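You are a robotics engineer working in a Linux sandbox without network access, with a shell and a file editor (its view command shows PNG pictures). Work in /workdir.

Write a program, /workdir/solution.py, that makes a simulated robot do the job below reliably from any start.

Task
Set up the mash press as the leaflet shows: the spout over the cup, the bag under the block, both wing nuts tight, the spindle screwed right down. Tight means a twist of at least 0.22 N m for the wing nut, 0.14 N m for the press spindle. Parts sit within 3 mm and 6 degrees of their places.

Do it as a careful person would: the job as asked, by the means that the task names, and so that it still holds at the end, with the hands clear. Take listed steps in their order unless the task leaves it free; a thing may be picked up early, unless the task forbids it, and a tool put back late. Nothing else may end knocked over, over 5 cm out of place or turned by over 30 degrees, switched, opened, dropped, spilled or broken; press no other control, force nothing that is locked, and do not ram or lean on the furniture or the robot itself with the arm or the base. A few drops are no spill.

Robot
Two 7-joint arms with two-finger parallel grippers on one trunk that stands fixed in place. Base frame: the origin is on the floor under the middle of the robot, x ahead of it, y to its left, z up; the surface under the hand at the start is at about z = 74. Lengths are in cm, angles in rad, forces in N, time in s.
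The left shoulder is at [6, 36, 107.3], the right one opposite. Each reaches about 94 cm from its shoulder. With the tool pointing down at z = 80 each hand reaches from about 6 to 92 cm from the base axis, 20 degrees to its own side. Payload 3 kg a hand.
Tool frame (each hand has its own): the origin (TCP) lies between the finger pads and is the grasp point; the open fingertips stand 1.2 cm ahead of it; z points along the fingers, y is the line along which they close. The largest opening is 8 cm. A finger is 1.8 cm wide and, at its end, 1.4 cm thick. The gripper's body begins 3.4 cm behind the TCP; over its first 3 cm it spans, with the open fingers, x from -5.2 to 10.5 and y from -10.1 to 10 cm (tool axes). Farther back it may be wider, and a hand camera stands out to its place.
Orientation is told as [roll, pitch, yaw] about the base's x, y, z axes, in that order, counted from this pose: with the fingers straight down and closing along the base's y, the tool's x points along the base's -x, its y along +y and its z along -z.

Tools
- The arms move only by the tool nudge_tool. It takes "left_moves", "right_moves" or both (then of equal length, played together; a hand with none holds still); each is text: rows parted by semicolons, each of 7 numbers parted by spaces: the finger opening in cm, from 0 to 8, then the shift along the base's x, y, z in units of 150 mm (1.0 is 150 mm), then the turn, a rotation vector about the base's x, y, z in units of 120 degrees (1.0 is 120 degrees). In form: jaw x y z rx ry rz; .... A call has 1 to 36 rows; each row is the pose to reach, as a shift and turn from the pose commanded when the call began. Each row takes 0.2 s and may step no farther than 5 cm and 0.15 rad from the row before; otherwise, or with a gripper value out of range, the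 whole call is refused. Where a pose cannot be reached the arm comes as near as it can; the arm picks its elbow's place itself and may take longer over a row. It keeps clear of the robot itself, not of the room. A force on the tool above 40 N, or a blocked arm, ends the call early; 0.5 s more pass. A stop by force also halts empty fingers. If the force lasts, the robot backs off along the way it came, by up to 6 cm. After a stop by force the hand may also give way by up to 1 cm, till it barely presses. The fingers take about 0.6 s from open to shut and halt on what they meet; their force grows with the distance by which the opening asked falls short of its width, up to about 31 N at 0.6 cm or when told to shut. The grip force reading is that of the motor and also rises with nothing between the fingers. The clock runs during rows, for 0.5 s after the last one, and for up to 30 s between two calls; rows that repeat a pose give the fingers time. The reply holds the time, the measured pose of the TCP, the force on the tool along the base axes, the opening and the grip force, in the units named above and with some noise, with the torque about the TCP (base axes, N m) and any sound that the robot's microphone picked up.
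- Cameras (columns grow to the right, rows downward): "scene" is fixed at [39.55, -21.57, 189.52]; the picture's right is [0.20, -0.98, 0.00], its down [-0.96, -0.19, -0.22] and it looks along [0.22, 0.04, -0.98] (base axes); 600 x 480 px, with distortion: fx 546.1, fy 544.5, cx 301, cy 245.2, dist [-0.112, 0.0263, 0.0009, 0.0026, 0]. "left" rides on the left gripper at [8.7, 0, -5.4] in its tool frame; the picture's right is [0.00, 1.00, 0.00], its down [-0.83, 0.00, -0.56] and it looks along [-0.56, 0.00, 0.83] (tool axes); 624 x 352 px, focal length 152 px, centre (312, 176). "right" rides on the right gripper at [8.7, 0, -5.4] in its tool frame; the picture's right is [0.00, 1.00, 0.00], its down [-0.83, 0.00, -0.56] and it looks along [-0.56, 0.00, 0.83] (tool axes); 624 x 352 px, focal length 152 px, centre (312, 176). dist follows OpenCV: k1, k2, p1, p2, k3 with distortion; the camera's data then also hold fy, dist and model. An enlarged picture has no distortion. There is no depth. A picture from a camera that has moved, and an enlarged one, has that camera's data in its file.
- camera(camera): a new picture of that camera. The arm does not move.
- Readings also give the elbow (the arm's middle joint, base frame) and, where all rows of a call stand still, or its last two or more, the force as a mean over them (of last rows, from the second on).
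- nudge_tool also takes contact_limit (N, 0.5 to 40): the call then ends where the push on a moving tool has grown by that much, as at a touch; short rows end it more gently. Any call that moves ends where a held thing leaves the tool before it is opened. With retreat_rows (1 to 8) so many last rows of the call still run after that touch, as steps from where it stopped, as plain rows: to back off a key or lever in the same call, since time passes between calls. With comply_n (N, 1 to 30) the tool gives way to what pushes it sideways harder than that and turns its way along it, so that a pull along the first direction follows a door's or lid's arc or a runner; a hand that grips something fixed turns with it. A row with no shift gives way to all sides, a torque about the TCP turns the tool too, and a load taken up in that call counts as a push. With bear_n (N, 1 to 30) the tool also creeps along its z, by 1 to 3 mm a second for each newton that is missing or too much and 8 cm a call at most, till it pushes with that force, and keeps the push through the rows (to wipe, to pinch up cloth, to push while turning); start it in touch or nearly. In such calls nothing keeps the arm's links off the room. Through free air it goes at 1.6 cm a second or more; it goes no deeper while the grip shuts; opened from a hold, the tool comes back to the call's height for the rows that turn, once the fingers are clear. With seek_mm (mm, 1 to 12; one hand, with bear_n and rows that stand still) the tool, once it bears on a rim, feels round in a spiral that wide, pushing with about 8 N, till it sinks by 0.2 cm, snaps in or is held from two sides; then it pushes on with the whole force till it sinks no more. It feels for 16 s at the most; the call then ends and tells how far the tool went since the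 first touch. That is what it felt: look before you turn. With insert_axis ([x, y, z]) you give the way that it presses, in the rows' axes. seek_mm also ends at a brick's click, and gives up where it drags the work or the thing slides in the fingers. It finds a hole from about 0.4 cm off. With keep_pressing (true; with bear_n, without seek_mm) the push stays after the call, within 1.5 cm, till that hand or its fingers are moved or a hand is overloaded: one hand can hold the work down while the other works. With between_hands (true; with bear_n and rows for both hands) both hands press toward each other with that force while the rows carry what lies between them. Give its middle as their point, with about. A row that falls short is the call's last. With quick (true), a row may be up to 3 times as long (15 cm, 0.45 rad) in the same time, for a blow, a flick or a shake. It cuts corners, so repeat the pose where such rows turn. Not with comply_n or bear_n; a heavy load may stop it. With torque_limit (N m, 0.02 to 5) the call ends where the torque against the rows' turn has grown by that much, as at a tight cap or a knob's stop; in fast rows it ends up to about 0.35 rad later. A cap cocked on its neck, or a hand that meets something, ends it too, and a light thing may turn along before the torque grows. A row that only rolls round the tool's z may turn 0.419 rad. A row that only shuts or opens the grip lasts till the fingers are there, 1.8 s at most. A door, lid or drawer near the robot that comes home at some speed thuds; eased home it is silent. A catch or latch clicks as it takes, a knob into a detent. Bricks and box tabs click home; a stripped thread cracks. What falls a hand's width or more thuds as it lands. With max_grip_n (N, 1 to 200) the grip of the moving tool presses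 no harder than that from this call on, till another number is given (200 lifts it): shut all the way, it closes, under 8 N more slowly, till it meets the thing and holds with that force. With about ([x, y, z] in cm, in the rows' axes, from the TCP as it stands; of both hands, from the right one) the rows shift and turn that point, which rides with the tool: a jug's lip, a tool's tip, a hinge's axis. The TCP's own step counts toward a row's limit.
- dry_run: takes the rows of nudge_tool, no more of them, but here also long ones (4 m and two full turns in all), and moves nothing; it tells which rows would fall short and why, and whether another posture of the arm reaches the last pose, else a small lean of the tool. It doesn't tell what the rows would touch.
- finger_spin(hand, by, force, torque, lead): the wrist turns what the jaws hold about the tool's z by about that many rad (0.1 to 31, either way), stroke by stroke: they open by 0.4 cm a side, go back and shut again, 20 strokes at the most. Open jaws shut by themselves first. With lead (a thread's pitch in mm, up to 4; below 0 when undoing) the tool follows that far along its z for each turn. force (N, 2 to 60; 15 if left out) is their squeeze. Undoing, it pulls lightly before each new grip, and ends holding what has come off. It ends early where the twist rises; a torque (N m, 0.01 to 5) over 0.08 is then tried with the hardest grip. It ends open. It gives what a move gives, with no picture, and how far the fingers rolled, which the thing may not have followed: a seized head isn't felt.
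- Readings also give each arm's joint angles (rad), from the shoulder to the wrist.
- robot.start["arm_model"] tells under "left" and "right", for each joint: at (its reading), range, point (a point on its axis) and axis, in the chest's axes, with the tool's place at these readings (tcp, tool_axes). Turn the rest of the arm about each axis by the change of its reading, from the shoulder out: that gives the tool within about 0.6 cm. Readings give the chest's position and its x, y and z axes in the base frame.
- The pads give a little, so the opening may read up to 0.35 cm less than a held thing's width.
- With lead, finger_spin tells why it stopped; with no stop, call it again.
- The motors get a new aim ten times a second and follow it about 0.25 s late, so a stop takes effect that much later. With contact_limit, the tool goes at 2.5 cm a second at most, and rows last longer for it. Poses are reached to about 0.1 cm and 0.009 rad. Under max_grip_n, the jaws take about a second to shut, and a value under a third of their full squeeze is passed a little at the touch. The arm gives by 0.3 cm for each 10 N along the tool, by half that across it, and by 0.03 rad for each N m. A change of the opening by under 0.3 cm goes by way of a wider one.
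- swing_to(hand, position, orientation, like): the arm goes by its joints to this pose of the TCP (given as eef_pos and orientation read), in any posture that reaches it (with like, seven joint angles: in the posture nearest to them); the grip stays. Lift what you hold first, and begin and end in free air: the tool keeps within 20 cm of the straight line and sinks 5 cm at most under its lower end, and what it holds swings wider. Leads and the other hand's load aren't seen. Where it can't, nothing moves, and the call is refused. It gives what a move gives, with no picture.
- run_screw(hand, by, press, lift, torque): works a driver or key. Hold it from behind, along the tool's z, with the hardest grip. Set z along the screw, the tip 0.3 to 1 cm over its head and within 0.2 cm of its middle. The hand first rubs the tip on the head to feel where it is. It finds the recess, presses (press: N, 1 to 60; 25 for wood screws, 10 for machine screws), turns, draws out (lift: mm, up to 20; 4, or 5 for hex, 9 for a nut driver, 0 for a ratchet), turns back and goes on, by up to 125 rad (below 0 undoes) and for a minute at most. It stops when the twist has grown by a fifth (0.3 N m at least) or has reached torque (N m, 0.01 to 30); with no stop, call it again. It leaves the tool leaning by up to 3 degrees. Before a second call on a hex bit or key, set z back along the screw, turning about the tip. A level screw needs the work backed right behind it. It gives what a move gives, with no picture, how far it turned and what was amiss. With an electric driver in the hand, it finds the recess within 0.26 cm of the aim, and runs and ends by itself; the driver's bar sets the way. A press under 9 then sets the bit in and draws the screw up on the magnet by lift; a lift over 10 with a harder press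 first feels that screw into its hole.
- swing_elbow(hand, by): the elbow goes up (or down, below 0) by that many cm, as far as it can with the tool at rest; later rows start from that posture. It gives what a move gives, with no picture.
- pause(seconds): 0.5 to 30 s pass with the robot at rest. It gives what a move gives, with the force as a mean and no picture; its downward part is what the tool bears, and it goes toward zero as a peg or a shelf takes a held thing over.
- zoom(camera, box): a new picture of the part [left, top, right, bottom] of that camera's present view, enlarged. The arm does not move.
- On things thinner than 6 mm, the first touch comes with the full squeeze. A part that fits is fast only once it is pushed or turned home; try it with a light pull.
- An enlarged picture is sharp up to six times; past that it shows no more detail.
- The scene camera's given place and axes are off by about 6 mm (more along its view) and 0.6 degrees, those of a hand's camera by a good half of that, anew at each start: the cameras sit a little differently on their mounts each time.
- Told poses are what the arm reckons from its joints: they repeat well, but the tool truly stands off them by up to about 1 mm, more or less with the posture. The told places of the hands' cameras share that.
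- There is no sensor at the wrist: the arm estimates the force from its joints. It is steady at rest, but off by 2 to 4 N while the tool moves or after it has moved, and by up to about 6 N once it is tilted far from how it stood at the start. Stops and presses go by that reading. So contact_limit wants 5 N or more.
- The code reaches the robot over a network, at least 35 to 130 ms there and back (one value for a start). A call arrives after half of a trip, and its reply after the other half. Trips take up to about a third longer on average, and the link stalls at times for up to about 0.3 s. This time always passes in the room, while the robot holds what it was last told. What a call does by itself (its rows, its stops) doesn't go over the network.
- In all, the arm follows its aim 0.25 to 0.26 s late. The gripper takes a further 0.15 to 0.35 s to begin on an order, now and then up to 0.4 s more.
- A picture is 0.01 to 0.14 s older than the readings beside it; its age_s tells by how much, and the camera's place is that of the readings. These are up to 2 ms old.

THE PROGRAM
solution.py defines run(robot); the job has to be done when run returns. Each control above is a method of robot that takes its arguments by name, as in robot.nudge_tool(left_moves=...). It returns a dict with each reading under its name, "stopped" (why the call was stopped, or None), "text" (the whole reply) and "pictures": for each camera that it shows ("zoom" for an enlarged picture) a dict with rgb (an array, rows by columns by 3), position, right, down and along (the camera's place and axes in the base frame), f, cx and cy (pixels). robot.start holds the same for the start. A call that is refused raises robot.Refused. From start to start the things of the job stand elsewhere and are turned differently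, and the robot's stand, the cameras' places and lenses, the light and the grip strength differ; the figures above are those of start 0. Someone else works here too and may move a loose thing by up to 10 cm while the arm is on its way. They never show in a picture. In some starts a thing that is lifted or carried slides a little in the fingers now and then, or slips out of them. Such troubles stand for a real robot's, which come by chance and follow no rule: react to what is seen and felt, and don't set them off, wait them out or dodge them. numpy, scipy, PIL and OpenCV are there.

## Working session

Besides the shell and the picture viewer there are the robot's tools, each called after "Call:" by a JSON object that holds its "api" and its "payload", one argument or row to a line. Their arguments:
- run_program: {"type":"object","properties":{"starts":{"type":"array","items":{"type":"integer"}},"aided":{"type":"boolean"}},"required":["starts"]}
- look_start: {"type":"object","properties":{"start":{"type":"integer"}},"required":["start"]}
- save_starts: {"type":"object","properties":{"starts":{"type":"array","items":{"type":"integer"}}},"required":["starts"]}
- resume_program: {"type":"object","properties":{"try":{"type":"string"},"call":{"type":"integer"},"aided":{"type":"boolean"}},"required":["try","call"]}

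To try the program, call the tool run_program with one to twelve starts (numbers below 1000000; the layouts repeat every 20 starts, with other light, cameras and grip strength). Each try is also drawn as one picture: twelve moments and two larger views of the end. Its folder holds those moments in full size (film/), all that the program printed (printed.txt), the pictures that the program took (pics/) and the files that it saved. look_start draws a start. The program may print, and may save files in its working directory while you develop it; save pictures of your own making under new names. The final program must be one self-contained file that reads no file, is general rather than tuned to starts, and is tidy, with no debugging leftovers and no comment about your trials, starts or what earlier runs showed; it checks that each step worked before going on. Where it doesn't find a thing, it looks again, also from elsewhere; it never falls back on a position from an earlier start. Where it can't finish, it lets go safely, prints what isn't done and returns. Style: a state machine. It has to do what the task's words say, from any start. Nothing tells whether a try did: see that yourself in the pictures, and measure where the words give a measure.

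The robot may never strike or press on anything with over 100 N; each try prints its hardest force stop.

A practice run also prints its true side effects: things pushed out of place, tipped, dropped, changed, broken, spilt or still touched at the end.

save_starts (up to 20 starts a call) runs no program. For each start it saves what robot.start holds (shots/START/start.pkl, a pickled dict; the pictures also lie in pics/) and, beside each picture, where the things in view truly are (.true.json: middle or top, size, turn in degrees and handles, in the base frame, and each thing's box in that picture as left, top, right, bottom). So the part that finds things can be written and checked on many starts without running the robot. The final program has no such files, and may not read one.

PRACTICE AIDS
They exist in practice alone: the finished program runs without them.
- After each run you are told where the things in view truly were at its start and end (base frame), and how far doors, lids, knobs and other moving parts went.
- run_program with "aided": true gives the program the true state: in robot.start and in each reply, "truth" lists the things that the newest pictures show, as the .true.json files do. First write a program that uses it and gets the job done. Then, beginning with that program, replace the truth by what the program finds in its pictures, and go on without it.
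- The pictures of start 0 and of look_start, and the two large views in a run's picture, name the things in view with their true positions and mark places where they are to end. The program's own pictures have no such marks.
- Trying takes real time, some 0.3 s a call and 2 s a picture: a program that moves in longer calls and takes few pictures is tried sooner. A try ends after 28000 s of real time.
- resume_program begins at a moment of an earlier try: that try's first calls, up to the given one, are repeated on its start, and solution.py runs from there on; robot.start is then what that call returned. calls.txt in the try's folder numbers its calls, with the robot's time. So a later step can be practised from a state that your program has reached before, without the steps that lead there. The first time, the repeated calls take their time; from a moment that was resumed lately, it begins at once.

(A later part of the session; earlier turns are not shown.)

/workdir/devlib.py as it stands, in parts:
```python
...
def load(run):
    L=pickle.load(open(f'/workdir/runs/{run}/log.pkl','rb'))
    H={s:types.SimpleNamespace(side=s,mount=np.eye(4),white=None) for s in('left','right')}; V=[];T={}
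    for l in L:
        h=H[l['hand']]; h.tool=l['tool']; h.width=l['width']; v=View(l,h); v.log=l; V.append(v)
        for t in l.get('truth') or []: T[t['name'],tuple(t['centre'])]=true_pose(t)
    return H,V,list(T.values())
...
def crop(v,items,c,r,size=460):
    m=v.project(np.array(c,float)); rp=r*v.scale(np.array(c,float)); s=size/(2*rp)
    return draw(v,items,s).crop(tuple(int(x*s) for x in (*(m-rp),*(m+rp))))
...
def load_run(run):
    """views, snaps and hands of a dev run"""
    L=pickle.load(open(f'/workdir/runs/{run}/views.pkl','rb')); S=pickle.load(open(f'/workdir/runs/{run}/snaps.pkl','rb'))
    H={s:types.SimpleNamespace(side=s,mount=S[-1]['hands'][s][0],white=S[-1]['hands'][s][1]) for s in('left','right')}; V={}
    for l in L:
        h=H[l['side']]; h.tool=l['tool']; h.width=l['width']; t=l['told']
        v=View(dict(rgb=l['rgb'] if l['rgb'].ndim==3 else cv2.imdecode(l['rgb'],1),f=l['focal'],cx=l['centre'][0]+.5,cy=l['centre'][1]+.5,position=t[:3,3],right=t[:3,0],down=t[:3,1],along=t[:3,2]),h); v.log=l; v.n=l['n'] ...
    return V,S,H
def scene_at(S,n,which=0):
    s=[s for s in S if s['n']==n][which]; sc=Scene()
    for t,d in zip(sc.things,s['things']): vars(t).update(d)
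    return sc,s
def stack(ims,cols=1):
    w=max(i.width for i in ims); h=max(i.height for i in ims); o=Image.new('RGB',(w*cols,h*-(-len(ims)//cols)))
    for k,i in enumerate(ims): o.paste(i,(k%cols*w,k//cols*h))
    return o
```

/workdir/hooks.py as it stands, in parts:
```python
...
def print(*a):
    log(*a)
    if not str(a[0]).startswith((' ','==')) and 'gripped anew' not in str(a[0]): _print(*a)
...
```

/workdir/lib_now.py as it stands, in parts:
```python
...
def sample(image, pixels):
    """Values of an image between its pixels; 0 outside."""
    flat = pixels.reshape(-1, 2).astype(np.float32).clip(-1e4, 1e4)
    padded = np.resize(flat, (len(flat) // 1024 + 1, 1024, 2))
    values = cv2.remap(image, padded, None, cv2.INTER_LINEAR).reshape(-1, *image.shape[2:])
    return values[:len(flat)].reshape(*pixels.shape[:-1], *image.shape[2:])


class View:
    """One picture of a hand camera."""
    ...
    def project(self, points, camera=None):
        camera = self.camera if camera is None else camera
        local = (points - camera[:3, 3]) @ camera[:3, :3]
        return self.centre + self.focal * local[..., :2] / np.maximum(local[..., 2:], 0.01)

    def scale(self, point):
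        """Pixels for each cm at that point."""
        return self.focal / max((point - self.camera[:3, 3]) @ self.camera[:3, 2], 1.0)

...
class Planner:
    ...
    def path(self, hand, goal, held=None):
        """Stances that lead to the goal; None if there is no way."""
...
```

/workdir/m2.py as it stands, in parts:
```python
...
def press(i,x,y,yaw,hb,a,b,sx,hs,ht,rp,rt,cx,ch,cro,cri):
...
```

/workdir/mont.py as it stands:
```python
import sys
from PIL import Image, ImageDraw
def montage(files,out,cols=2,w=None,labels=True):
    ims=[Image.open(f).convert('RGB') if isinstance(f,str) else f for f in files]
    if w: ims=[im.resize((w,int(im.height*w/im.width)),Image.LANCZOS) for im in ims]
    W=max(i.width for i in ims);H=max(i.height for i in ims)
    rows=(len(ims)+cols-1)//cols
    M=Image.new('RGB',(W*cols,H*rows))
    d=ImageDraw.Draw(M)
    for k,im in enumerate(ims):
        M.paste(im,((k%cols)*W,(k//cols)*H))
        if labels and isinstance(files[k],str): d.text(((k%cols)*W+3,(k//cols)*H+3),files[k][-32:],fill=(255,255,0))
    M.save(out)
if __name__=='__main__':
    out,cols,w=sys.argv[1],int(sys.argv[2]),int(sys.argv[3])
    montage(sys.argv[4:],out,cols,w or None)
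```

Call:
{"api": "resume_program", "payload": {
  "try": "048_start111",
  "call": 79,
  "aided": true
}}

```text
start 111: the program ran to its end; ended at 821 s after 439 calls; force stops 0; side effects: mp bag is still touched; picture: runs/055_start111/film.png
truly, at the start (base frame, cm): drip cup middle [54.2, -6.4, 75.8], turned -33.0 degrees; drip pan middle [50.9, 13.8, 75.0], turned -28.0 degrees; perforated barrel middle [78.6, -12.0, 77.3], turned 28.0 degrees; cassava mash bag middle [67.0, 3.5, 76.6], turned -85.0 degrees; pressing block middle [79.1, -37.0, 75.8], turned -100.0 degrees; cross beam middle [48.3, -30.2, 75.4], turned -78.0 degrees; wing nut middle [69.4, -39.2, 75.2], turned 87.0 degrees; wing nut middle [55.6, -44.2, 75.2], turned -13.0 degrees; press spindle middle [83.6, -48.2, 75.5], turned 109.0 degrees
truly, at the end (base frame, cm): drip cup middle [57.1, -19.0, 76.4], turned -113.0 degrees; drip pan middle [65.4, -19.0, 79.5], turned -91.0 degrees; perforated barrel middle [78.6, -12.0, 77.3], turned 28.0 degrees; cassava mash bag middle [67.7, -19.3, 84.0], turned -78.0 degrees; pressing block middle [79.1, -37.0, 75.8], turned -100.0 degrees; cross beam middle [48.3, -30.2, 75.4], turned -78.0 degrees; wing nut middle [69.4, -39.2, 75.2], turned 87.0 degrees; wing nut middle [55.6, -44.2, 75.2], turned -13.0 degrees; press spindle middle [83.6, -48.2, 75.5], turned 109.0 degrees; leaflet middle [94.4, -19.0, 87.3], turned -90.0 degrees; spindle holder middle [73.0, -48.5, 75.8], turned -90.0 degrees; cracked millstone middle [74.0, -62.5, 76.5], turned -90.0 degrees
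[ 67.1 -19.   97.6  -0.2   0.    0. ]
A (3.4, 0) 0.1 0.0 0.0 0.0 0.1 0.0 0.1 0.0 0.0 0.0 0.1 0.1 0.1 0.0 0.4 0.0 0.0 0.0
B (2.8, 0) 0.0 0.0 0.0 0.0 0.1 0.1 0.0 0.0 0.0 0.0 0.0 0.1 0.1 0.1 0.0 0.0 0.0 0.0
C (2.2, 0) 0.1 0.0 0.0 0.1 0.1 0.1 0.1 0.1 0.0 0.0 0.1 0.0 0.1 0.1 0.0 0.1 0.0 0.2
D (3.4, 0.045) 0.7 0.9 0.6 0.5 0.6 0.8 0.5 0.6 0.5 0.7 0.5 0.5 0.7 0.5 0.7 0.5 0.6 0.7
```

```bash
cd /workdir && cat > t_bag2.py <<'E'
from devlib import *
def cases(pats):
    for d in sorted(sum([glob.glob(f'runs/{p}*') for p in pats],[])):
        try: V,S,H=load_run(d.split('/')[1])
        except Exception as e: continue
        s=[s for s in S if s['state']=='INSPECT' and s['part']==3]
        if not s: continue
        sc,_=scene_at([s[-1]],s[-1]['n']); vs=[V[n] for n in sorted(V) if n>s[-1]['n']][:2]
        T={t['name']:np.array(t['centre']) for v in vs for t in v.log['truth']}
        if abs(T['cassava mash bag'][2]-82)>.2: continue
        yield d[5:],sc,vs,T
if __name__=='__main__':
    C=list(cases(sys.argv[1:])); pickle.dump([(d,sc.press.place,[dict(rgb=v.rgb,focal=v.focal,centre=v.centre,told=v.told,tool=v.tool,mount=v.hand.mount,white=v.hand.white) for v in vs],T) for d,sc,vs,T in C],open('tmp/bags.pkl','wb'))
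    ims=[]
    for d,sc,vs,T in C:
        if d[-2:] not in('28','44','31','33','36','45','23','29','05','51'): continue
        for v in vs:
            run=np.linspace(-4,4,200); g=np.stack(np.meshgrid(run,run),-1); P=np.dstack([g+T['cassava mash bag'][:2],np.full((200,200),84.3)])
            im=Image.fromarray(sample(v.rgb,v.project(P)).astype(np.uint8)); dr=ImageDraw.Draw(im); r=2.6*25; dr.ellipse((100-r,100-r,100+r,100+r),outline=(0,255,0)); dr.text((2,2),d[-6:],fill=(255,0,0)); ims.append(im)
    stack(ims,6).save('tmp/v.png')
E
time python3 t_bag2.py 045 046 047 049
```

```text
real	0m33.515s
user	0m29.954s
sys	0m1.256s
```

View /workdir/tmp/v.png

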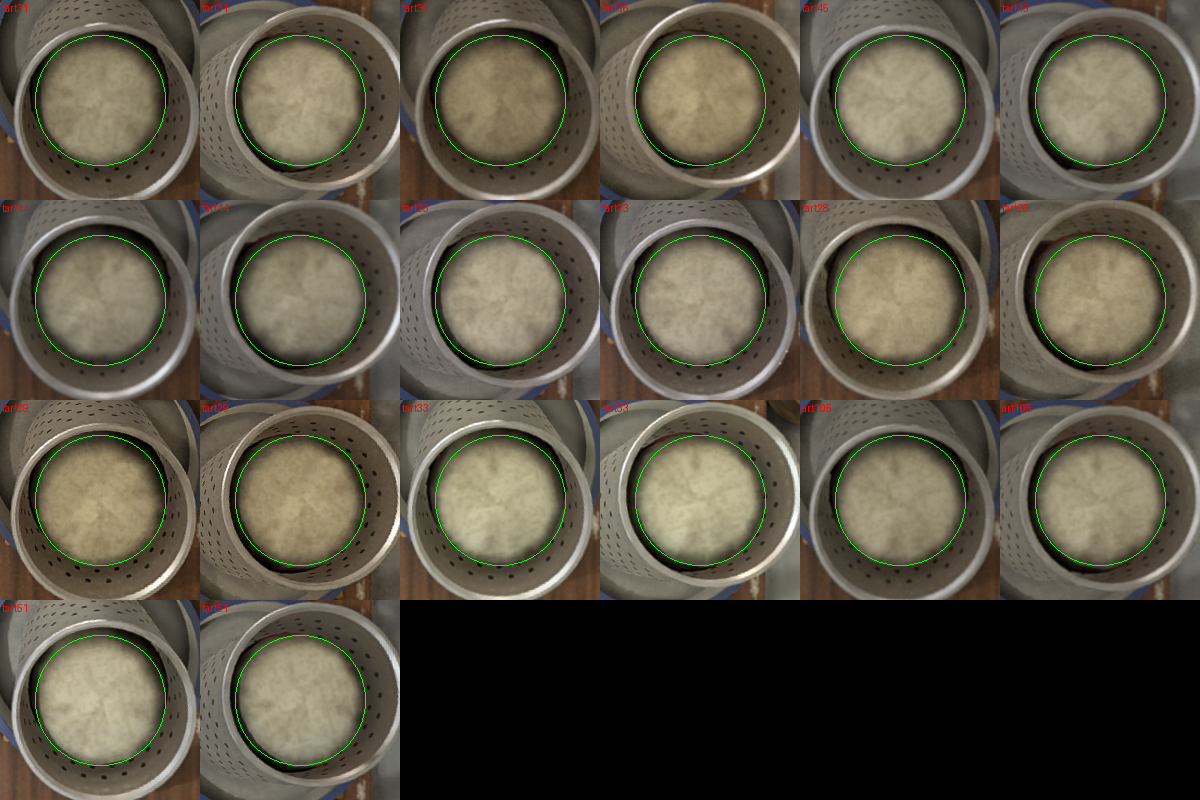

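```bash
cd /workdir && cat > t_bag3.py <<'E'
from devlib import *
C=pickle.load(open('tmp/bags.pkl','rb'))
def mk(l):
    h=types.SimpleNamespace(side='right',mount=l['mount'],white=l['white'],tool=l['tool'],width=7.6); t=l['told']
    return View(dict(rgb=l['rgb'],f=l['focal'],cx=l['centre'][0]+.5,cy=l['centre'][1]+.5,position=t[:3,3],right=t[:3,0],down=t[:3,1],along=t[:3,2]),h)
C=[(d,P,[mk(l) for l in vs],T) for d,P,vs,T in C]
def meas(vs,P,z,r1,r2,lg):
    run=np.arange(-.7,.71,.04); sh=np.array(list(product(run,run,[0]))); a=np.arange(48)*PI/24; ring=np.c_[np.cos(a),np.sin(a),0*a]; tot=0
    c=np.r_[P[:2,3],z]
    for v in vs:
        im=cv2.GaussianBlur(np.float32(v.rgb).mean(2),(0,0),.08*v.scale(c)); im=np.log(im+25) if lg else im
        tot=tot+(sample(im,v.project(c+sh[:,None]+r1*ring))-sample(im,v.project(c+sh[:,None]+r2*ring))).mean(1)
    return (c+sh[np.argmax(tot)])[:2]
for z,r1,r2,lg in [(84.3,2.2,2.65,1),(84.3,2.2,2.65,0),(84.5,2.2,2.65,1),(84.5,2.2,2.65,0),(84.5,2.0,2.55,0),(84.7,2.2,2.65,0),(84.5,2.3,2.7,1)]:
    E=np.array([meas(vs,P,z,r1,r2,lg)-T['cassava mash bag'][:2] for d,P,vs,T in C]); print(z,r1,r2,lg,'mean',E.mean(0),'sd',E.std(0),'max',np.linalg.norm(E,axis=1).max().round(2))
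for d,P,vs,T in C:
    m=meas(vs,P,84.5,2.2,2.65,0); print(d,'true-press',T['cassava mash bag'][:2]-P[:2,3],'meas-press',m-P[:2,3],'%.2f'%np.hypot(*(m-P[:2,3])),'press',P[:2,3])
E
time python3 t_bag3.py
```

```text
84.3 2.2 2.65 1 mean [-0.02  0.03] sd [0.07 0.07] max 0.19
84.3 2.2 2.65 0 mean [-0.02  0.03] sd [0.07 0.07] max 0.19
84.5 2.2 2.65 1 mean [-0.09 -0.01] sd [0.08 0.07] max 0.28
84.5 2.2 2.65 0 mean [-0.09 -0.01] sd [0.07 0.08] max 0.24
84.5 2.0 2.55 0 mean [-0.08  0.02] sd [0.07 0.07] max 0.24
84.7 2.2 2.65 0 mean [-0.14 -0.06] sd [0.08 0.08] max 0.33
84.5 2.3 2.7 1 mean [-0.06 -0.04] sd [0.08 0.09] max 0.31
045_start31 true-press [-0.04 -0.03] meas-press [-0.06  0.02] 0.06 press [ 67.04 -18.97]
045_start32 true-press [-0.09  0.08] meas-press [-0.1   0.06] 0.12 press [ 72.09 -13.98]
045_start35 true-press [0.17 0.  ] meas-press [-0.06  0.06] 0.08 press [ 67.03 -18.9 ]
045_start36 true-press [-0.09  0.1 ] meas-press [-0.1   0.02] 0.10 press [ 71.99 -14.1 ]
045_start37 true-press [ 0.04 -0.09] meas-press [-0.02 -0.02] 0.03 press [ 67.06 -18.91]
045_start39 true-press [0.02 0.09] meas-press [-0.02  0.1 ] 0.10 press [ 72.08 -18.99]
045_start42 true-press [0.05 0.  ] meas-press [-0.1   0.14] 0.17 press [ 66.95 -18.8 ]
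045_start45 true-press [0.11 0.04] meas-press [-0.06  0.06] 0.08 press [ 66.99 -18.94]
046_start40 true-press [-0.03 -0.05] meas-press [-0.06  0.06] 0.08 press [ 72.03 -13.95]
046_start41 true-press [-0.11 -0.  ] meas-press [-0.1   0.02] 0.10 press [ 67.11 -18.9 ]
046_start44 true-press [0.12 0.31] meas-press [0.1  0.18] 0.21 press [ 67.08 -19.11]
046_start46 true-press [0.01 0.06] meas-press [-0.1   0.06] 0.12 press [ 71.99 -13.96]
046_start47 true-press [0.03 0.04] meas-press [-0.14  0.02] 0.14 press [ 71.97 -13.94]
046_start49 true-press [-0.07  0.11] meas-press [-0.1  -0.02] 0.10 press [ 67.07 -19.11]
047_start23 true-press [ 0.   -0.04] meas-press [-0.06 -0.1 ] 0.12 press [ 72.1  -14.06]
047_start27 true-press [0.12 0.01] meas-press [-0.06  0.02] 0.06 press [ 71.98 -14.01]
047_start28 true-press [0.41 0.38] meas-press [0.18 0.3 ] 0.35 press [ 71.99 -13.98]
047_start29 true-press [-0.  -0.1] meas-press [-0.14 -0.02] 0.14 press [ 67.  -18.9]
047_start30 true-press [-0.01  0.19] meas-press [-0.02 -0.02] 0.03 press [ 72.21 -14.09]
047_start33 true-press [0.2  0.09] meas-press [-0.02  0.02] 0.03 press [ 72.   -13.89]
047_start34 true-press [-0.03  0.04] meas-press [-0.06  0.02] 0.06 press [77.03 -8.94]
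047_start38 true-press [-0.05  0.05] meas-press [-0.06  0.06] 0.08 press [ 72.15 -13.95]
049_start105 true-press [ 0.04 -0.06] meas-press [-0.1   0.02] 0.10 press [ 67.06 -18.94]
049_start111 true-press [ 0.04 -0.02] meas-press [-0.06  0.02] 0.06 press [ 67.06 -18.98]
049_start48 true-press [ 0.04 -0.03] meas-press [-0.06 -0.02] 0.06 press [ 72.06 -13.97]
049_start51 true-press [-0.03  0.02] meas-press [-0.14  0.02] 0.14 press [ 67.03 -19.02]
049_start57 true-press [-0.09  0.04] meas-press [-0.1   0.06] 0.12 press [ 67.09 -18.94]
049_start63 true-press [-0.11  0.03] meas-press [-0.18 -0.02] 0.18 press [ 72.01 -14.03]
049_start66 true-press [0.12 0.08] meas-press [-0.06 -0.02] 0.06 press [ 71.98 -13.98]
real	0m12.528s
user	0m10.381s
sys	0m2.158s
```

```bash
cd /workdir && cat src/60_plan.py
```

```text
# ------------------------------------------------------------------------------------ planning

PITCHES = 0.15 * np.arange(-7, 8)
LEANS = np.array([pose(turn=(roll, 0, 0)) @ pose(turn=(0, pitch, 0)) @ FINGERS_DOWN
                  for pitch, roll in product(0.1 * np.arange(-13, 14), 0.25 * np.arange(-3, 4))])
FAR = 2.0
HOVER = 6.0
STAGING_COST = 1.0


def gap_to(pieces, tool, points):
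    """How near the points come to pieces that ride with the tool; FAR at the most."""
    local = (points - tool[:3, 3]) @ tool[:3, :3]
    local = local[(local[:, 2] > -10.4 - FAR) & (np.abs(local[:, 1]) < 10.2 + FAR)
                  & (np.abs(local[:, 0] - 2.85) < 8.05 + FAR) & (local[:, 2] < 1.2 + FAR)]
    return distance(placed(pieces), local).min(initial=FAR)


def lowest(pieces, tool):
    """The height above the table of the lowest corner of boxes that ride with the tool."""
    ups = tool[..., 2, :]
    corners = [ups @ piece.frame[:, 3] - np.abs(ups[..., :3]) @ piece.half for piece in pieces]
    return np.min(corners, axis=0) - TABLE


def detours(start, goal):
    """The stops of ways to the goal: straight, or in a curve to come in from one side."""
    yield [start, goal]
    for radius, angle, aside in product((11, 18), np.arange(12) * PI / 6, (-9, 0, 9)):
        gate = shifted(goal, radius * np.cos(angle), radius * np.sin(angle))
        bend = shifted((start + gate) / 2, *unit((gate - start)[1::-1]) * (aside, -aside))
        if all(41 < x < 86 and -52 < y < max(start[1], goal[1]) + 3 for x, y in (gate[:2], bend[:2])):
            yield [start, bend, gate, goal]


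class Relief:
    """The height of what stands on the table, each thing taken 1.1 cm wider all round."""
    CORNER, CELL = np.array([0.0, -120.0]), 0.25

    def __init__(self, points):
        heights = np.zeros((520, 800), np.float32)
        np.maximum.at(heights, self.cells(points), points[:, 2] - TABLE)
        self.heights = cv2.dilate(heights, cv2.getStructuringElement(cv2.MORPH_ELLIPSE, (9, 9)))

    def cells(self, points):
        cells = ((points[..., :2] - self.CORNER) / self.CELL).astype(int).clip(0, (519, 799))
        return cells[..., 0], cells[..., 1]

    def under(self, points):
        return self.heights[self.cells(points)]


@dataclass
class Plan:
    """One pick and place: to the thing's seat, or to a better spot on the table."""
    hand: Hand
    hold: Hold
    grasp: np.ndarray           # the stance in which the thing is gripped
    held: np.ndarray            # the thing's pose in the tool frame once it is gripped
    cost: float
    release: np.ndarray = None  # the stance in which it is let go
    seats: bool = False
    seen: np.ndarray = None     # the thing's pose in the tool frame by its outline alone
    misses: int = 0


class Planner:
    """Chooses grasps and paths for one thing, keeping clear of all the others."""

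    def __init__(self, scene, thing=None):
        self.scene, self.thing = scene, thing
        self.points = scene.cloud(thing)
        self.tree = cKDTree(self.points)

    def room(self, hand, stance, pieces, load=None):
        """The joints' ease and the clearance of arm, hand and load (points in the tool frame)."""
        ease, links = hand.posture(stance)
        tool = tool_pose(stance)
        if ease < 0.03 or lowest(pieces, tool) < 0.03:
            return -1.0, -1.0
        beside = np.minimum(self.tree.query(links, distance_upper_bound=12)[0], links[:, 2] - TABLE)
        gaps = [gap_to(pieces, tool, self.points), (beside - GIRTHS).min() / (2 + lean_of(stance))]
        if load is not None:
            gaps.append(self.tree.query(carry(tool, load), distance_upper_bound=FAR)[0].min())
        return ease, min(gaps)

    def cost(self, hand, stance, hold):
        """The risk of a stance with open fingers; endless where it is out of the question."""
        ease, gap = self.room(hand, stance, hold.gripper)
        if gap < 0.12:
            return np.inf
        return (1.5 * max(0.5 - ease, 0) + 0.5 * max(1 / gap - 1 / 1.3, 0)
                + 0.02 * abs(stance[3] - hand.bearing(tool_pose(stance)) - 0.4 * hand.sign))

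    def reaches(self, hands, place, rolls=(0.0,)):
        """Ways to grip the thing at this place, not yet checked, the plainest first."""
        plans = []
        for hold, roll in product(self.thing.kind.holds, rolls):
            frame = place @ hold.frame
            slope = roll + (0.0 if hold.by_tips else np.arcsin(np.clip(frame[2, 0], -1, 1)))
            for side, pitch in product((-1, 1), PITCHES if abs(frame[2, 0]) < 0.48 + abs(roll) else ()):
                tool = (yawed(yaw_of(frame), *frame[:3, 3]) @ pose(turn=(0, -slope, 0))
                        @ pose(turn=(pitch, 0, 0)) @ yawed(side * PI / 2) @ FINGERS_DOWN @ pose(z=-hold.back))
                lift = max(hold.floor + 0.25 - lowest(hold.gripper[:6], tool), 0.0)
                tool[2, 3] += lift
                tool[:2, 3] += hold.by_tips * np.clip(2 * tool[2, 0], -0.28, 0.28) * tool[:2, 0]
                for skew in hold.skews if lift < (1.05 if hold.by_tips else 0.85) else ():
                    turned = yawed(skew, *frame[:2, 3]) @ pose(*-frame[:2, 3]) @ tool
                    failed = sum(np.linalg.norm((turned - other)[:3] * (8, 8, 8, 1)) < 4
                                 for other in self.thing.failures)
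                    cost = (hold.risk + 0.8 * (abs(pitch) + abs(slope) + abs(skew) + lift) + 3 * abs(roll)
                            + 0.6 * failed)
                    plans += [Plan(hand, hold, hand.stance_for(turned), inverse(tool) @ place,
                                   cost + 0.3 * (hand.sign < 0)) for hand in hands]
        return sorted(plans, key=lambda plan: plan.cost)

    def grasp_cost(self, plan, place):
        """The cost of a plan with the risk of its grasp added."""
        own = carry(place, self.thing.kind.cloud)
        cost = self.cost(plan.hand, plan.grasp, plan.hold)
        if np.isinf(cost) or gap_to(plan.hold.gripper, tool_pose(plan.grasp), own) < 0.1:
            return np.inf
        if plan.hand.posture(shifted(plan.grasp, z=HOVER))[0] < 0:
            return np.inf
        return plan.cost + cost

    def best_release(self, plan, places, most_lean):
        """The cost and the stance of the best way to put the held thing at one of these places."""
        options = [(np.inf, None)]
        for place in places:
            stance = plan.hand.stance_for(place @ inverse(plan.held))
            if lean_of(stance) < most_lean and plan.hand.posture(shifted(stance, z=HOVER))[0] > 0:
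                options.append((self.cost(plan.hand, stance, plan.hold) + lean_of(stance), stance))
        return min(options, key=lambda option: option[0])

    def direct(self, hand, place, limit=np.inf):
        """The best plan that takes the thing from this place to its seat, if any is below limit."""
        seat = self.scene.seat_of(self.thing) @ pose(z=self.thing.drop)
        step = {"pan": 2 * PI, "beam": PI}.get(self.thing.name, PI / 16)
        seats = [seat @ yawed(yaw) for yaw in np.arange(0, 2 * PI, step)]
        best, known = None, {}
        for plan in self.reaches([hand], place):
            if plan.hold.seats and plan.cost < limit and (cost := self.grasp_cost(plan, place)) < limit:
                key = (plan.held[:3, 2:] if len(seats) > 2 else plan.held).round(2).tobytes()
                if key not in known:
                    known[key] = self.best_release(plan, seats, 0.85)
                cost += known[key][0] + 4 * max(plan.held[0, 2] - 0.2, 0)   # its foot is to stay in view
                if cost < limit:
                    limit = cost
                    best = replace(plan, cost=limit, release=known[key][1], seats=True)
        return best

    def spots(self, hand, start):
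        """Free spots on the table within easy reach of this and the right hand, the best first."""
        grid = np.array(list(product(range(44, 66, 2), range(-50 if hand.sign > 0 else -20, 14, 2))), float)
        free = cKDTree(self.points[:, :2]).query(grid)[0]
        merit = np.minimum(free, 13) - 0.06 * np.linalg.norm(grid - start, axis=1)
        merit -= 0.1 * np.abs(grid[:, 0] - 54)
        spots = []
        for spot in grid[np.argsort(-merit)]:
            if all(np.linalg.norm(spot - other) > 7 for other in spots):
                spots.append(spot)
        return spots[:5]

    def attitudes(self, plan):
        """The best ways to set the held thing down, as (cost, its pose over the table's origin).

        A fallen thing is to be turned till it settles by itself as it rests, or else at least some
        of the way; failing that, it is only moved to where it can be gripped better.
        """
        kind = self.thing.kind
        tools = tool_pose(plan.grasp)[None] if kind.rests(self.thing.place) else LEANS
        places = tools @ plan.held
        points = carry_each(places, kind.cloud)
        bottoms = points[..., 2].min(axis=1)
        falls = np.maximum(bottoms - TABLE + 0.45 - lowest(plan.hold.gripper, tools), 0.0)
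        after = np.abs(kind.tipped(places))
        costs = 3 * after + 1.5 * (after > 0.45) + 1.5 * falls + (PI - tilt_of(tools)) ** 2
        return [(costs[k], pose(*-points[k, :, :2].mean(axis=0), TABLE + falls[k] - bottoms[k]) @ places[k])
                for k in np.argsort(costs)[:2] if falls[k] < 2.5]

    def staged(self, plan, lying, right):
        """The plan with a spot added to set the thing down, from which the right hand can go on."""
        kind, best = self.thing.kind, replace(plan, cost=99.0)
        for spot in self.spots(plan.hand, plan.grasp[:2]):
            moved = [yawed(yaw, *spot) @ lying for yaw in np.arange(12) * PI / 6]
            moved = [place for place in moved
                     if self.tree.query(carry(place, kind.cloud), distance_upper_bound=FAR)[0].min() > 1.5]
            for places in [[place] for place in moved] if kind.period_at(lying) else [moved]:
                cost, release = self.best_release(plan, places, 1.5)
                cost += plan.cost
                if cost < best.cost and kind.rests(self.thing.place):
                    onward = self.direct(right, kind.settled(places[0]), best.cost - cost)
                    cost += onward.cost if onward else np.inf
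                if cost < best.cost:
                    best = replace(plan, cost=cost, release=release)
            if best.release is not None:
                return best
        return None

    def by_stages(self, hands, rolls):
        """The best plan that sets the thing down elsewhere, with the pads rolled off its faces that far."""
        place, options = self.thing.place, []
        for plan in self.reaches(hands, place, rolls):
            promising = len(options) < 6 or plan.cost < options[5][0].cost
            if promising and np.isfinite(cost := self.grasp_cost(plan, place)):
                options += [(replace(plan, cost=cost + more), lying) for more, lying in self.attitudes(plan)]
                options.sort(key=lambda option: option[0].cost)
        return next(filter(None, (self.staged(*option, hands[0]) for option in options[:6])), None)

    def plan(self, hands):
        """The best next pick and place for the thing; None if there is none."""
        right, place = hands[0], self.thing.place
        direct = self.direct(right, place) if abs(self.thing.kind.tipped(place)) < 0.13 else None
        if direct and direct.cost < STAGING_COST + 0.6:
            return direct
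        staged = self.by_stages(hands, (0.0,))
        if direct:
            return staged if staged and staged.cost + STAGING_COST < direct.cost else direct
        return staged or self.by_stages(hands, (-0.35, -0.18, 0.18, 0.35))

    def path(self, hand, goal, held=None):
        """Stances that lead to the goal; None if there is no way."""
        start, pieces = hand.stance, gripper(max(hand.jaw, hand.width))
        load = None if held is None else carry(held, self.thing.kind.skin)
        low = [] if held is None else self.low_ways(start, goal, pieces, load)
        for floor, gap, choice in ((2.0, 1.0, low), (7.0, 1.5, self.high_ways(hand, start, goal))):
            for ways in choice:
                if all(self.passable(hand, stance, pieces, load, floor, gap)
                       for stance in between(ways, 2.0, 0.2)):
                    return [*ways, goal]
        return None

    def passable(self, hand, stance, pieces, load, floor, gap):
        tool = tool_pose(stance)
        bottom = lowest(pieces, tool) if load is None else carry(tool, load)[:, 2].min() - TABLE
        return bottom > floor and self.room(hand, stance, pieces, load)[1] > gap

    @staticmethod
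    def high_ways(hand, start, goal):
        """Ways up, across and down, the lowest first."""
        middle = stance_at(*hand.shoulder[:2] + 56 * unit((start + goal)[:2] / 2 - hand.shoulder[:2]),
                           0.0, (start[3] + goal[3]) / 2)
        for stops, height in product(([start, goal], [start, middle, goal]), TABLE + np.arange(10, 39, 4)):
            yield [np.r_[stop[:2], max(stop[2], height), stop[3:]] for stop in stops]

    def low_ways(self, start, goal, pieces, load):
        """Ways on which a load stays low and over bare table; where a fall does least harm first."""
        relief, body = Relief(self.points), np.vstack([load, skin(pieces, 1.5)[0]])
        options = []
        for stops in detours(start * (1, 1, 0, 1, 1, 1), goal * (1, 1, 0, 1, 1, 1)):
            ways = np.array([stops[0], *between(stops, 2.0, 0.13)])
            points = np.array([carry(tool_pose(stance), body) for stance in ways])
            ground = relief.under(points)
            for floor in (3.0, 8.0, 14.0):
                need = TABLE + (np.maximum(ground + 2.0, floor) - points[..., 2]).max(axis=1)
                need = np.maximum(ndimage.maximum_filter1d(need, 3), np.r_[start[2], 0 * need[2:], goal[2]])
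                heights = np.minimum(np.maximum.accumulate(need), np.maximum.accumulate(need[::-1])[::-1])
                fall = heights + points[:, :len(load), 2].min(axis=1) - TABLE
                harm = np.where(ground[:, :len(load)].max(axis=1) > 0, 3 * fall + 5, fall)
                rows = 1 + np.abs(np.diff(heights, prepend=start[2])) / 4
                rows[-1] += (heights[-1] - goal[2]) / 4
                options.append((harm @ rows, np.c_[ways[:, :2], heights, ways[:, 3:]]))
        return [ways for _, ways in sorted(options, key=lambda option: option[0])]
```

```bash
cd /workdir && cat runs/048_start105/printed.txt; python3 - <<'E'
import glob,os
z=[l.split() for l in open('/workdir/runs/048_start105/calls.txt') if 'zoom' in l]
p=sorted(os.path.basename(f)[:3] for f in glob.glob('/workdir/runs/048_start105/pics/*_zoom.png'))
print(' '.join(f'{a[0]}:{b}' for a,b in list(zip(z,p))[44:]))
E
```

```text
cup: it slipped from the fingers
beam: it slipped from the fingers
nut: it slipped from the fingers
nut: set down to be gripped anew
nut: set down to be gripped anew
nut: set down to be gripped anew
nut: set down to be gripped anew
nut: set down to be gripped anew
nut: set down to be gripped anew
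nut: set down to be gripped anew
nut: set down to be gripped anew
nut: set down to be gripped anew
nut: it slipped from the fingers
spindle: set down to be gripped anew
The press is set up.
157:185 159:187 162:191 166:195 171:201 174:204 176:206 179:209 183:214 187:218 190:221 198:230 200:232 203:235 207:240 210:243 219:252 221:255 295:334 297:336 301:340 306:345 311:350 313:353 316:356 319:359 321:361 324:364 326:366 329:369 332:373 336:377 346:387 348:389 351:393 353:395 356:398 359:401 361:403 364:406 367:409 371:414 381:424 383:426 385:428 387:430 389:433 391:435 393:437 395:439 398:442 402:446 410:455 412:457 415:460 417:462 419:464 422:467 424:469 427:472 430:476 434:480 444:490 446:492 448:494 450:496 452:498 454:501 456:503 458:505 461:508 465:512 473:520 475:522 478:526 480:528 483:531 486:534 488:536 491:539 494:542 498:546 507:556 509:558 511:560 513:562 515:564 517:566 519:568 521:570 524:573 528:578 538:588 540:590 542:592 544:594 546:596 548:598 550:600 552:602 555:606 559:610 569:620 571:622 573:624 575:626 577:628 579:630 581:632 583:634 586:638 590:642 600:652 602:654 604:656 606:658 608:660 610:662 612:664 614:666 617:670 621:674 627:680 629:682 631:684 633:686 636:689 640:693 644:697 654:708 656:710 731:787 734:790 738:794 742:798 750:806 752:808 754:810 756:812 760:816 765:822 768:825 776:833 778:835 826:884 828:886
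```

```bash
cd /workdir && python3 - <<'E'
from PIL import Image, ImageDraw
ns=[373,377,409,414,442,446,476,480,508,512,542,546,573,578,606,610,638,642,670,674,693,697]
o=Image.new('RGB',(260*6,220*4))
for k,n in enumerate(ns):
    i=Image.open(f'runs/048_start105/pics/{n:03d}_zoom.png').convert('RGB'); w,h=i.size
    i=i.crop((w/2-h*.59,0,w/2+h*.59,h)).resize((260,220),Image.LANCZOS); ImageDraw.Draw(i).text((4,4),str(n),fill=(255,0,0)); o.paste(i,(k%6*260,k//6*220))
o.save('tmp/v.png')
E
cat t_nut.py | head -40
```

```text
from devlib import *
ims=[]
for run,ns in (('043_start20',None),('043_start21',None),('043_start22',None),('043_start23',None),('043_start25',None)):
    V,S,H=load_run(run)
    for a,b in zip(S,S[1:]):
        if a['state']=='GRIP' and a['part'] in(6,7):
            sc,s=scene_at([a],a['n']); p=sc.parts[a['part']].place
            if tilt_of(p)>.5:
                t=tool_pose(a['step']['grasp']); h=inverse(t)@p
                print(run,a['n'],'tilt %.0f slope %.0f'%(np.degrees(tilt_of(p)),np.degrees(np.arcsin(p[2,0]))),'hold',a['step']['hold'],'lean %.2f'%lean_of(a['step']['grasp']),'tips in tool',carry(h,np.array([[2.1,0,1.7],[-2.1,0,1.7]])).ravel(),'->',b['state'])
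                ims.append(crop(V[a['n']],[('nut',p)],carry(p,np.array([0,0,1.2])),3.2,300))
stack(ims,5).save('tmp/a.png')
```

View /workdir/tmp/v.png

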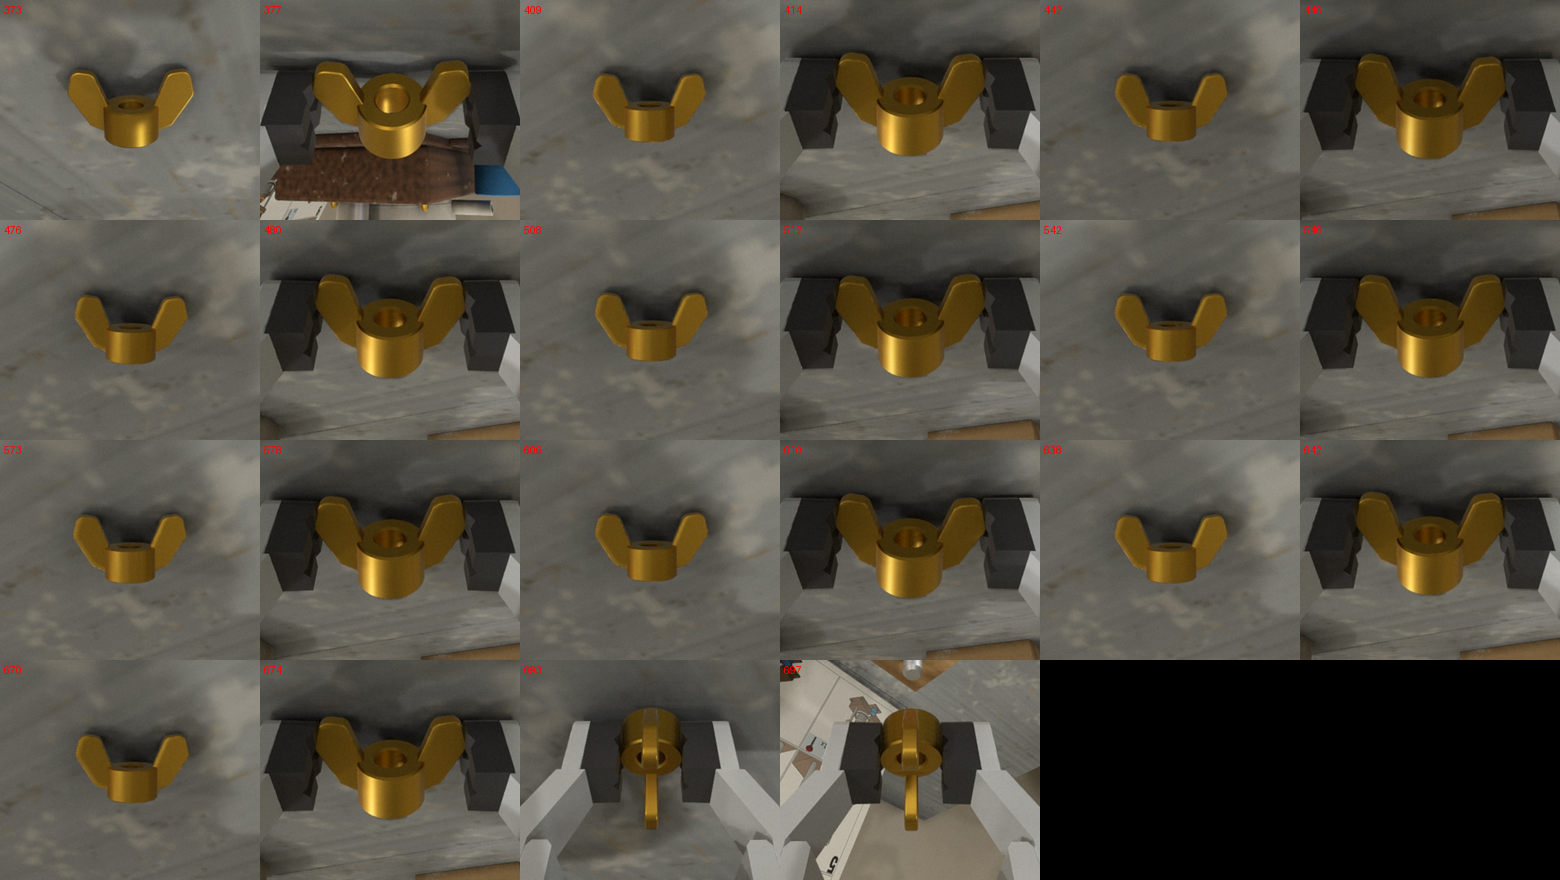

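```bash
cd /workdir && cat t_p2.py; python3 - <<'E'
import json,numpy as np
for n in (373,377,409,414,442,446,674):
    j=json.load(open(f'/workdir/runs/048_start105/pics/{n:03d}_zoom.json')); print(n,{k:np.round(j[k],2).tolist() for k in ('position','along','right')})
E
sed -n 371,384p runs/048_start105/calls.txt | tr '\n' ' '
```

```text
from devlib import *
for run,k in (('046_start47',None),('046_start49',629)):
    S=pickle.load(open(f'runs/{run}/snaps.pkl','rb'))
    s=[s for s in S if s['state']=='PLAN' and (k is None or s['n']==k)][-1]; sc=Scene()
    for t,d in zip(sc.things,s['things']): vars(t).update(d)
    part=sc.parts[s['part']]; link=Link(types.SimpleNamespace(start=pickle.load(open(f'runs/{run}/first.pkl','rb')))); hands=Hand(link,'right'),Hand(link,'left')
    t=time.time(); p=Planner(sc,part).plan(hands); print(run,part.name,vec(part.place),f'{time.time()-t:.0f}s')
    if p: print(p.hand.side,part.kind.holds.index(p.hold),round(p.cost,2),p.grasp,p.release,p.seats,part.kind.tipped(tool_pose(p.release)@p.held))
373 {'position': [51.54, -57.43, 82.47], 'along': [0.33, 0.8, -0.5], 'right': [-0.92, 0.38, 0.0]}
377 {'position': [51.69, -57.52, 76.48], 'along': [0.32, 0.8, -0.5], 'right': [-0.93, 0.37, 0.0]}
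409 {'position': [44.82, -37.58, 85.23], 'along': [0.56, -0.39, -0.73], 'right': [0.57, 0.82, 0.0]}
414 {'position': [44.79, -37.58, 79.27], 'along': [0.56, -0.39, -0.73], 'right': [0.57, 0.82, 0.0]}
442 {'position': [44.93, -38.31, 85.3], 'along': [0.58, -0.36, -0.73], 'right': [0.53, 0.85, -0.0]}
446 {'position': [44.79, -38.47, 79.3], 'along': [0.58, -0.35, -0.73], 'right': [0.51, 0.86, -0.0]}
674 {'position': [44.74, -38.32, 79.26], 'along': [0.58, -0.36, -0.73], 'right': [0.52, 0.85, -0.0]}
371 672.9 s zoom 372 675.6 s nudge_tool 373 676.5 s swing_elbow 374 677.4 s nudge_tool 375 678.2 s swing_elbow 376 680.9 s nudge_tool 377 682.0 s nudge_tool 378 683.8 s nudge_tool 379 684.6 s swing_elbow 380 689.0 s nudge_tool 381 689.1 s zoom 382 692.7 s nudge_tool 383 692.7 s zoom 384 696.3 s nudge_tool 
```

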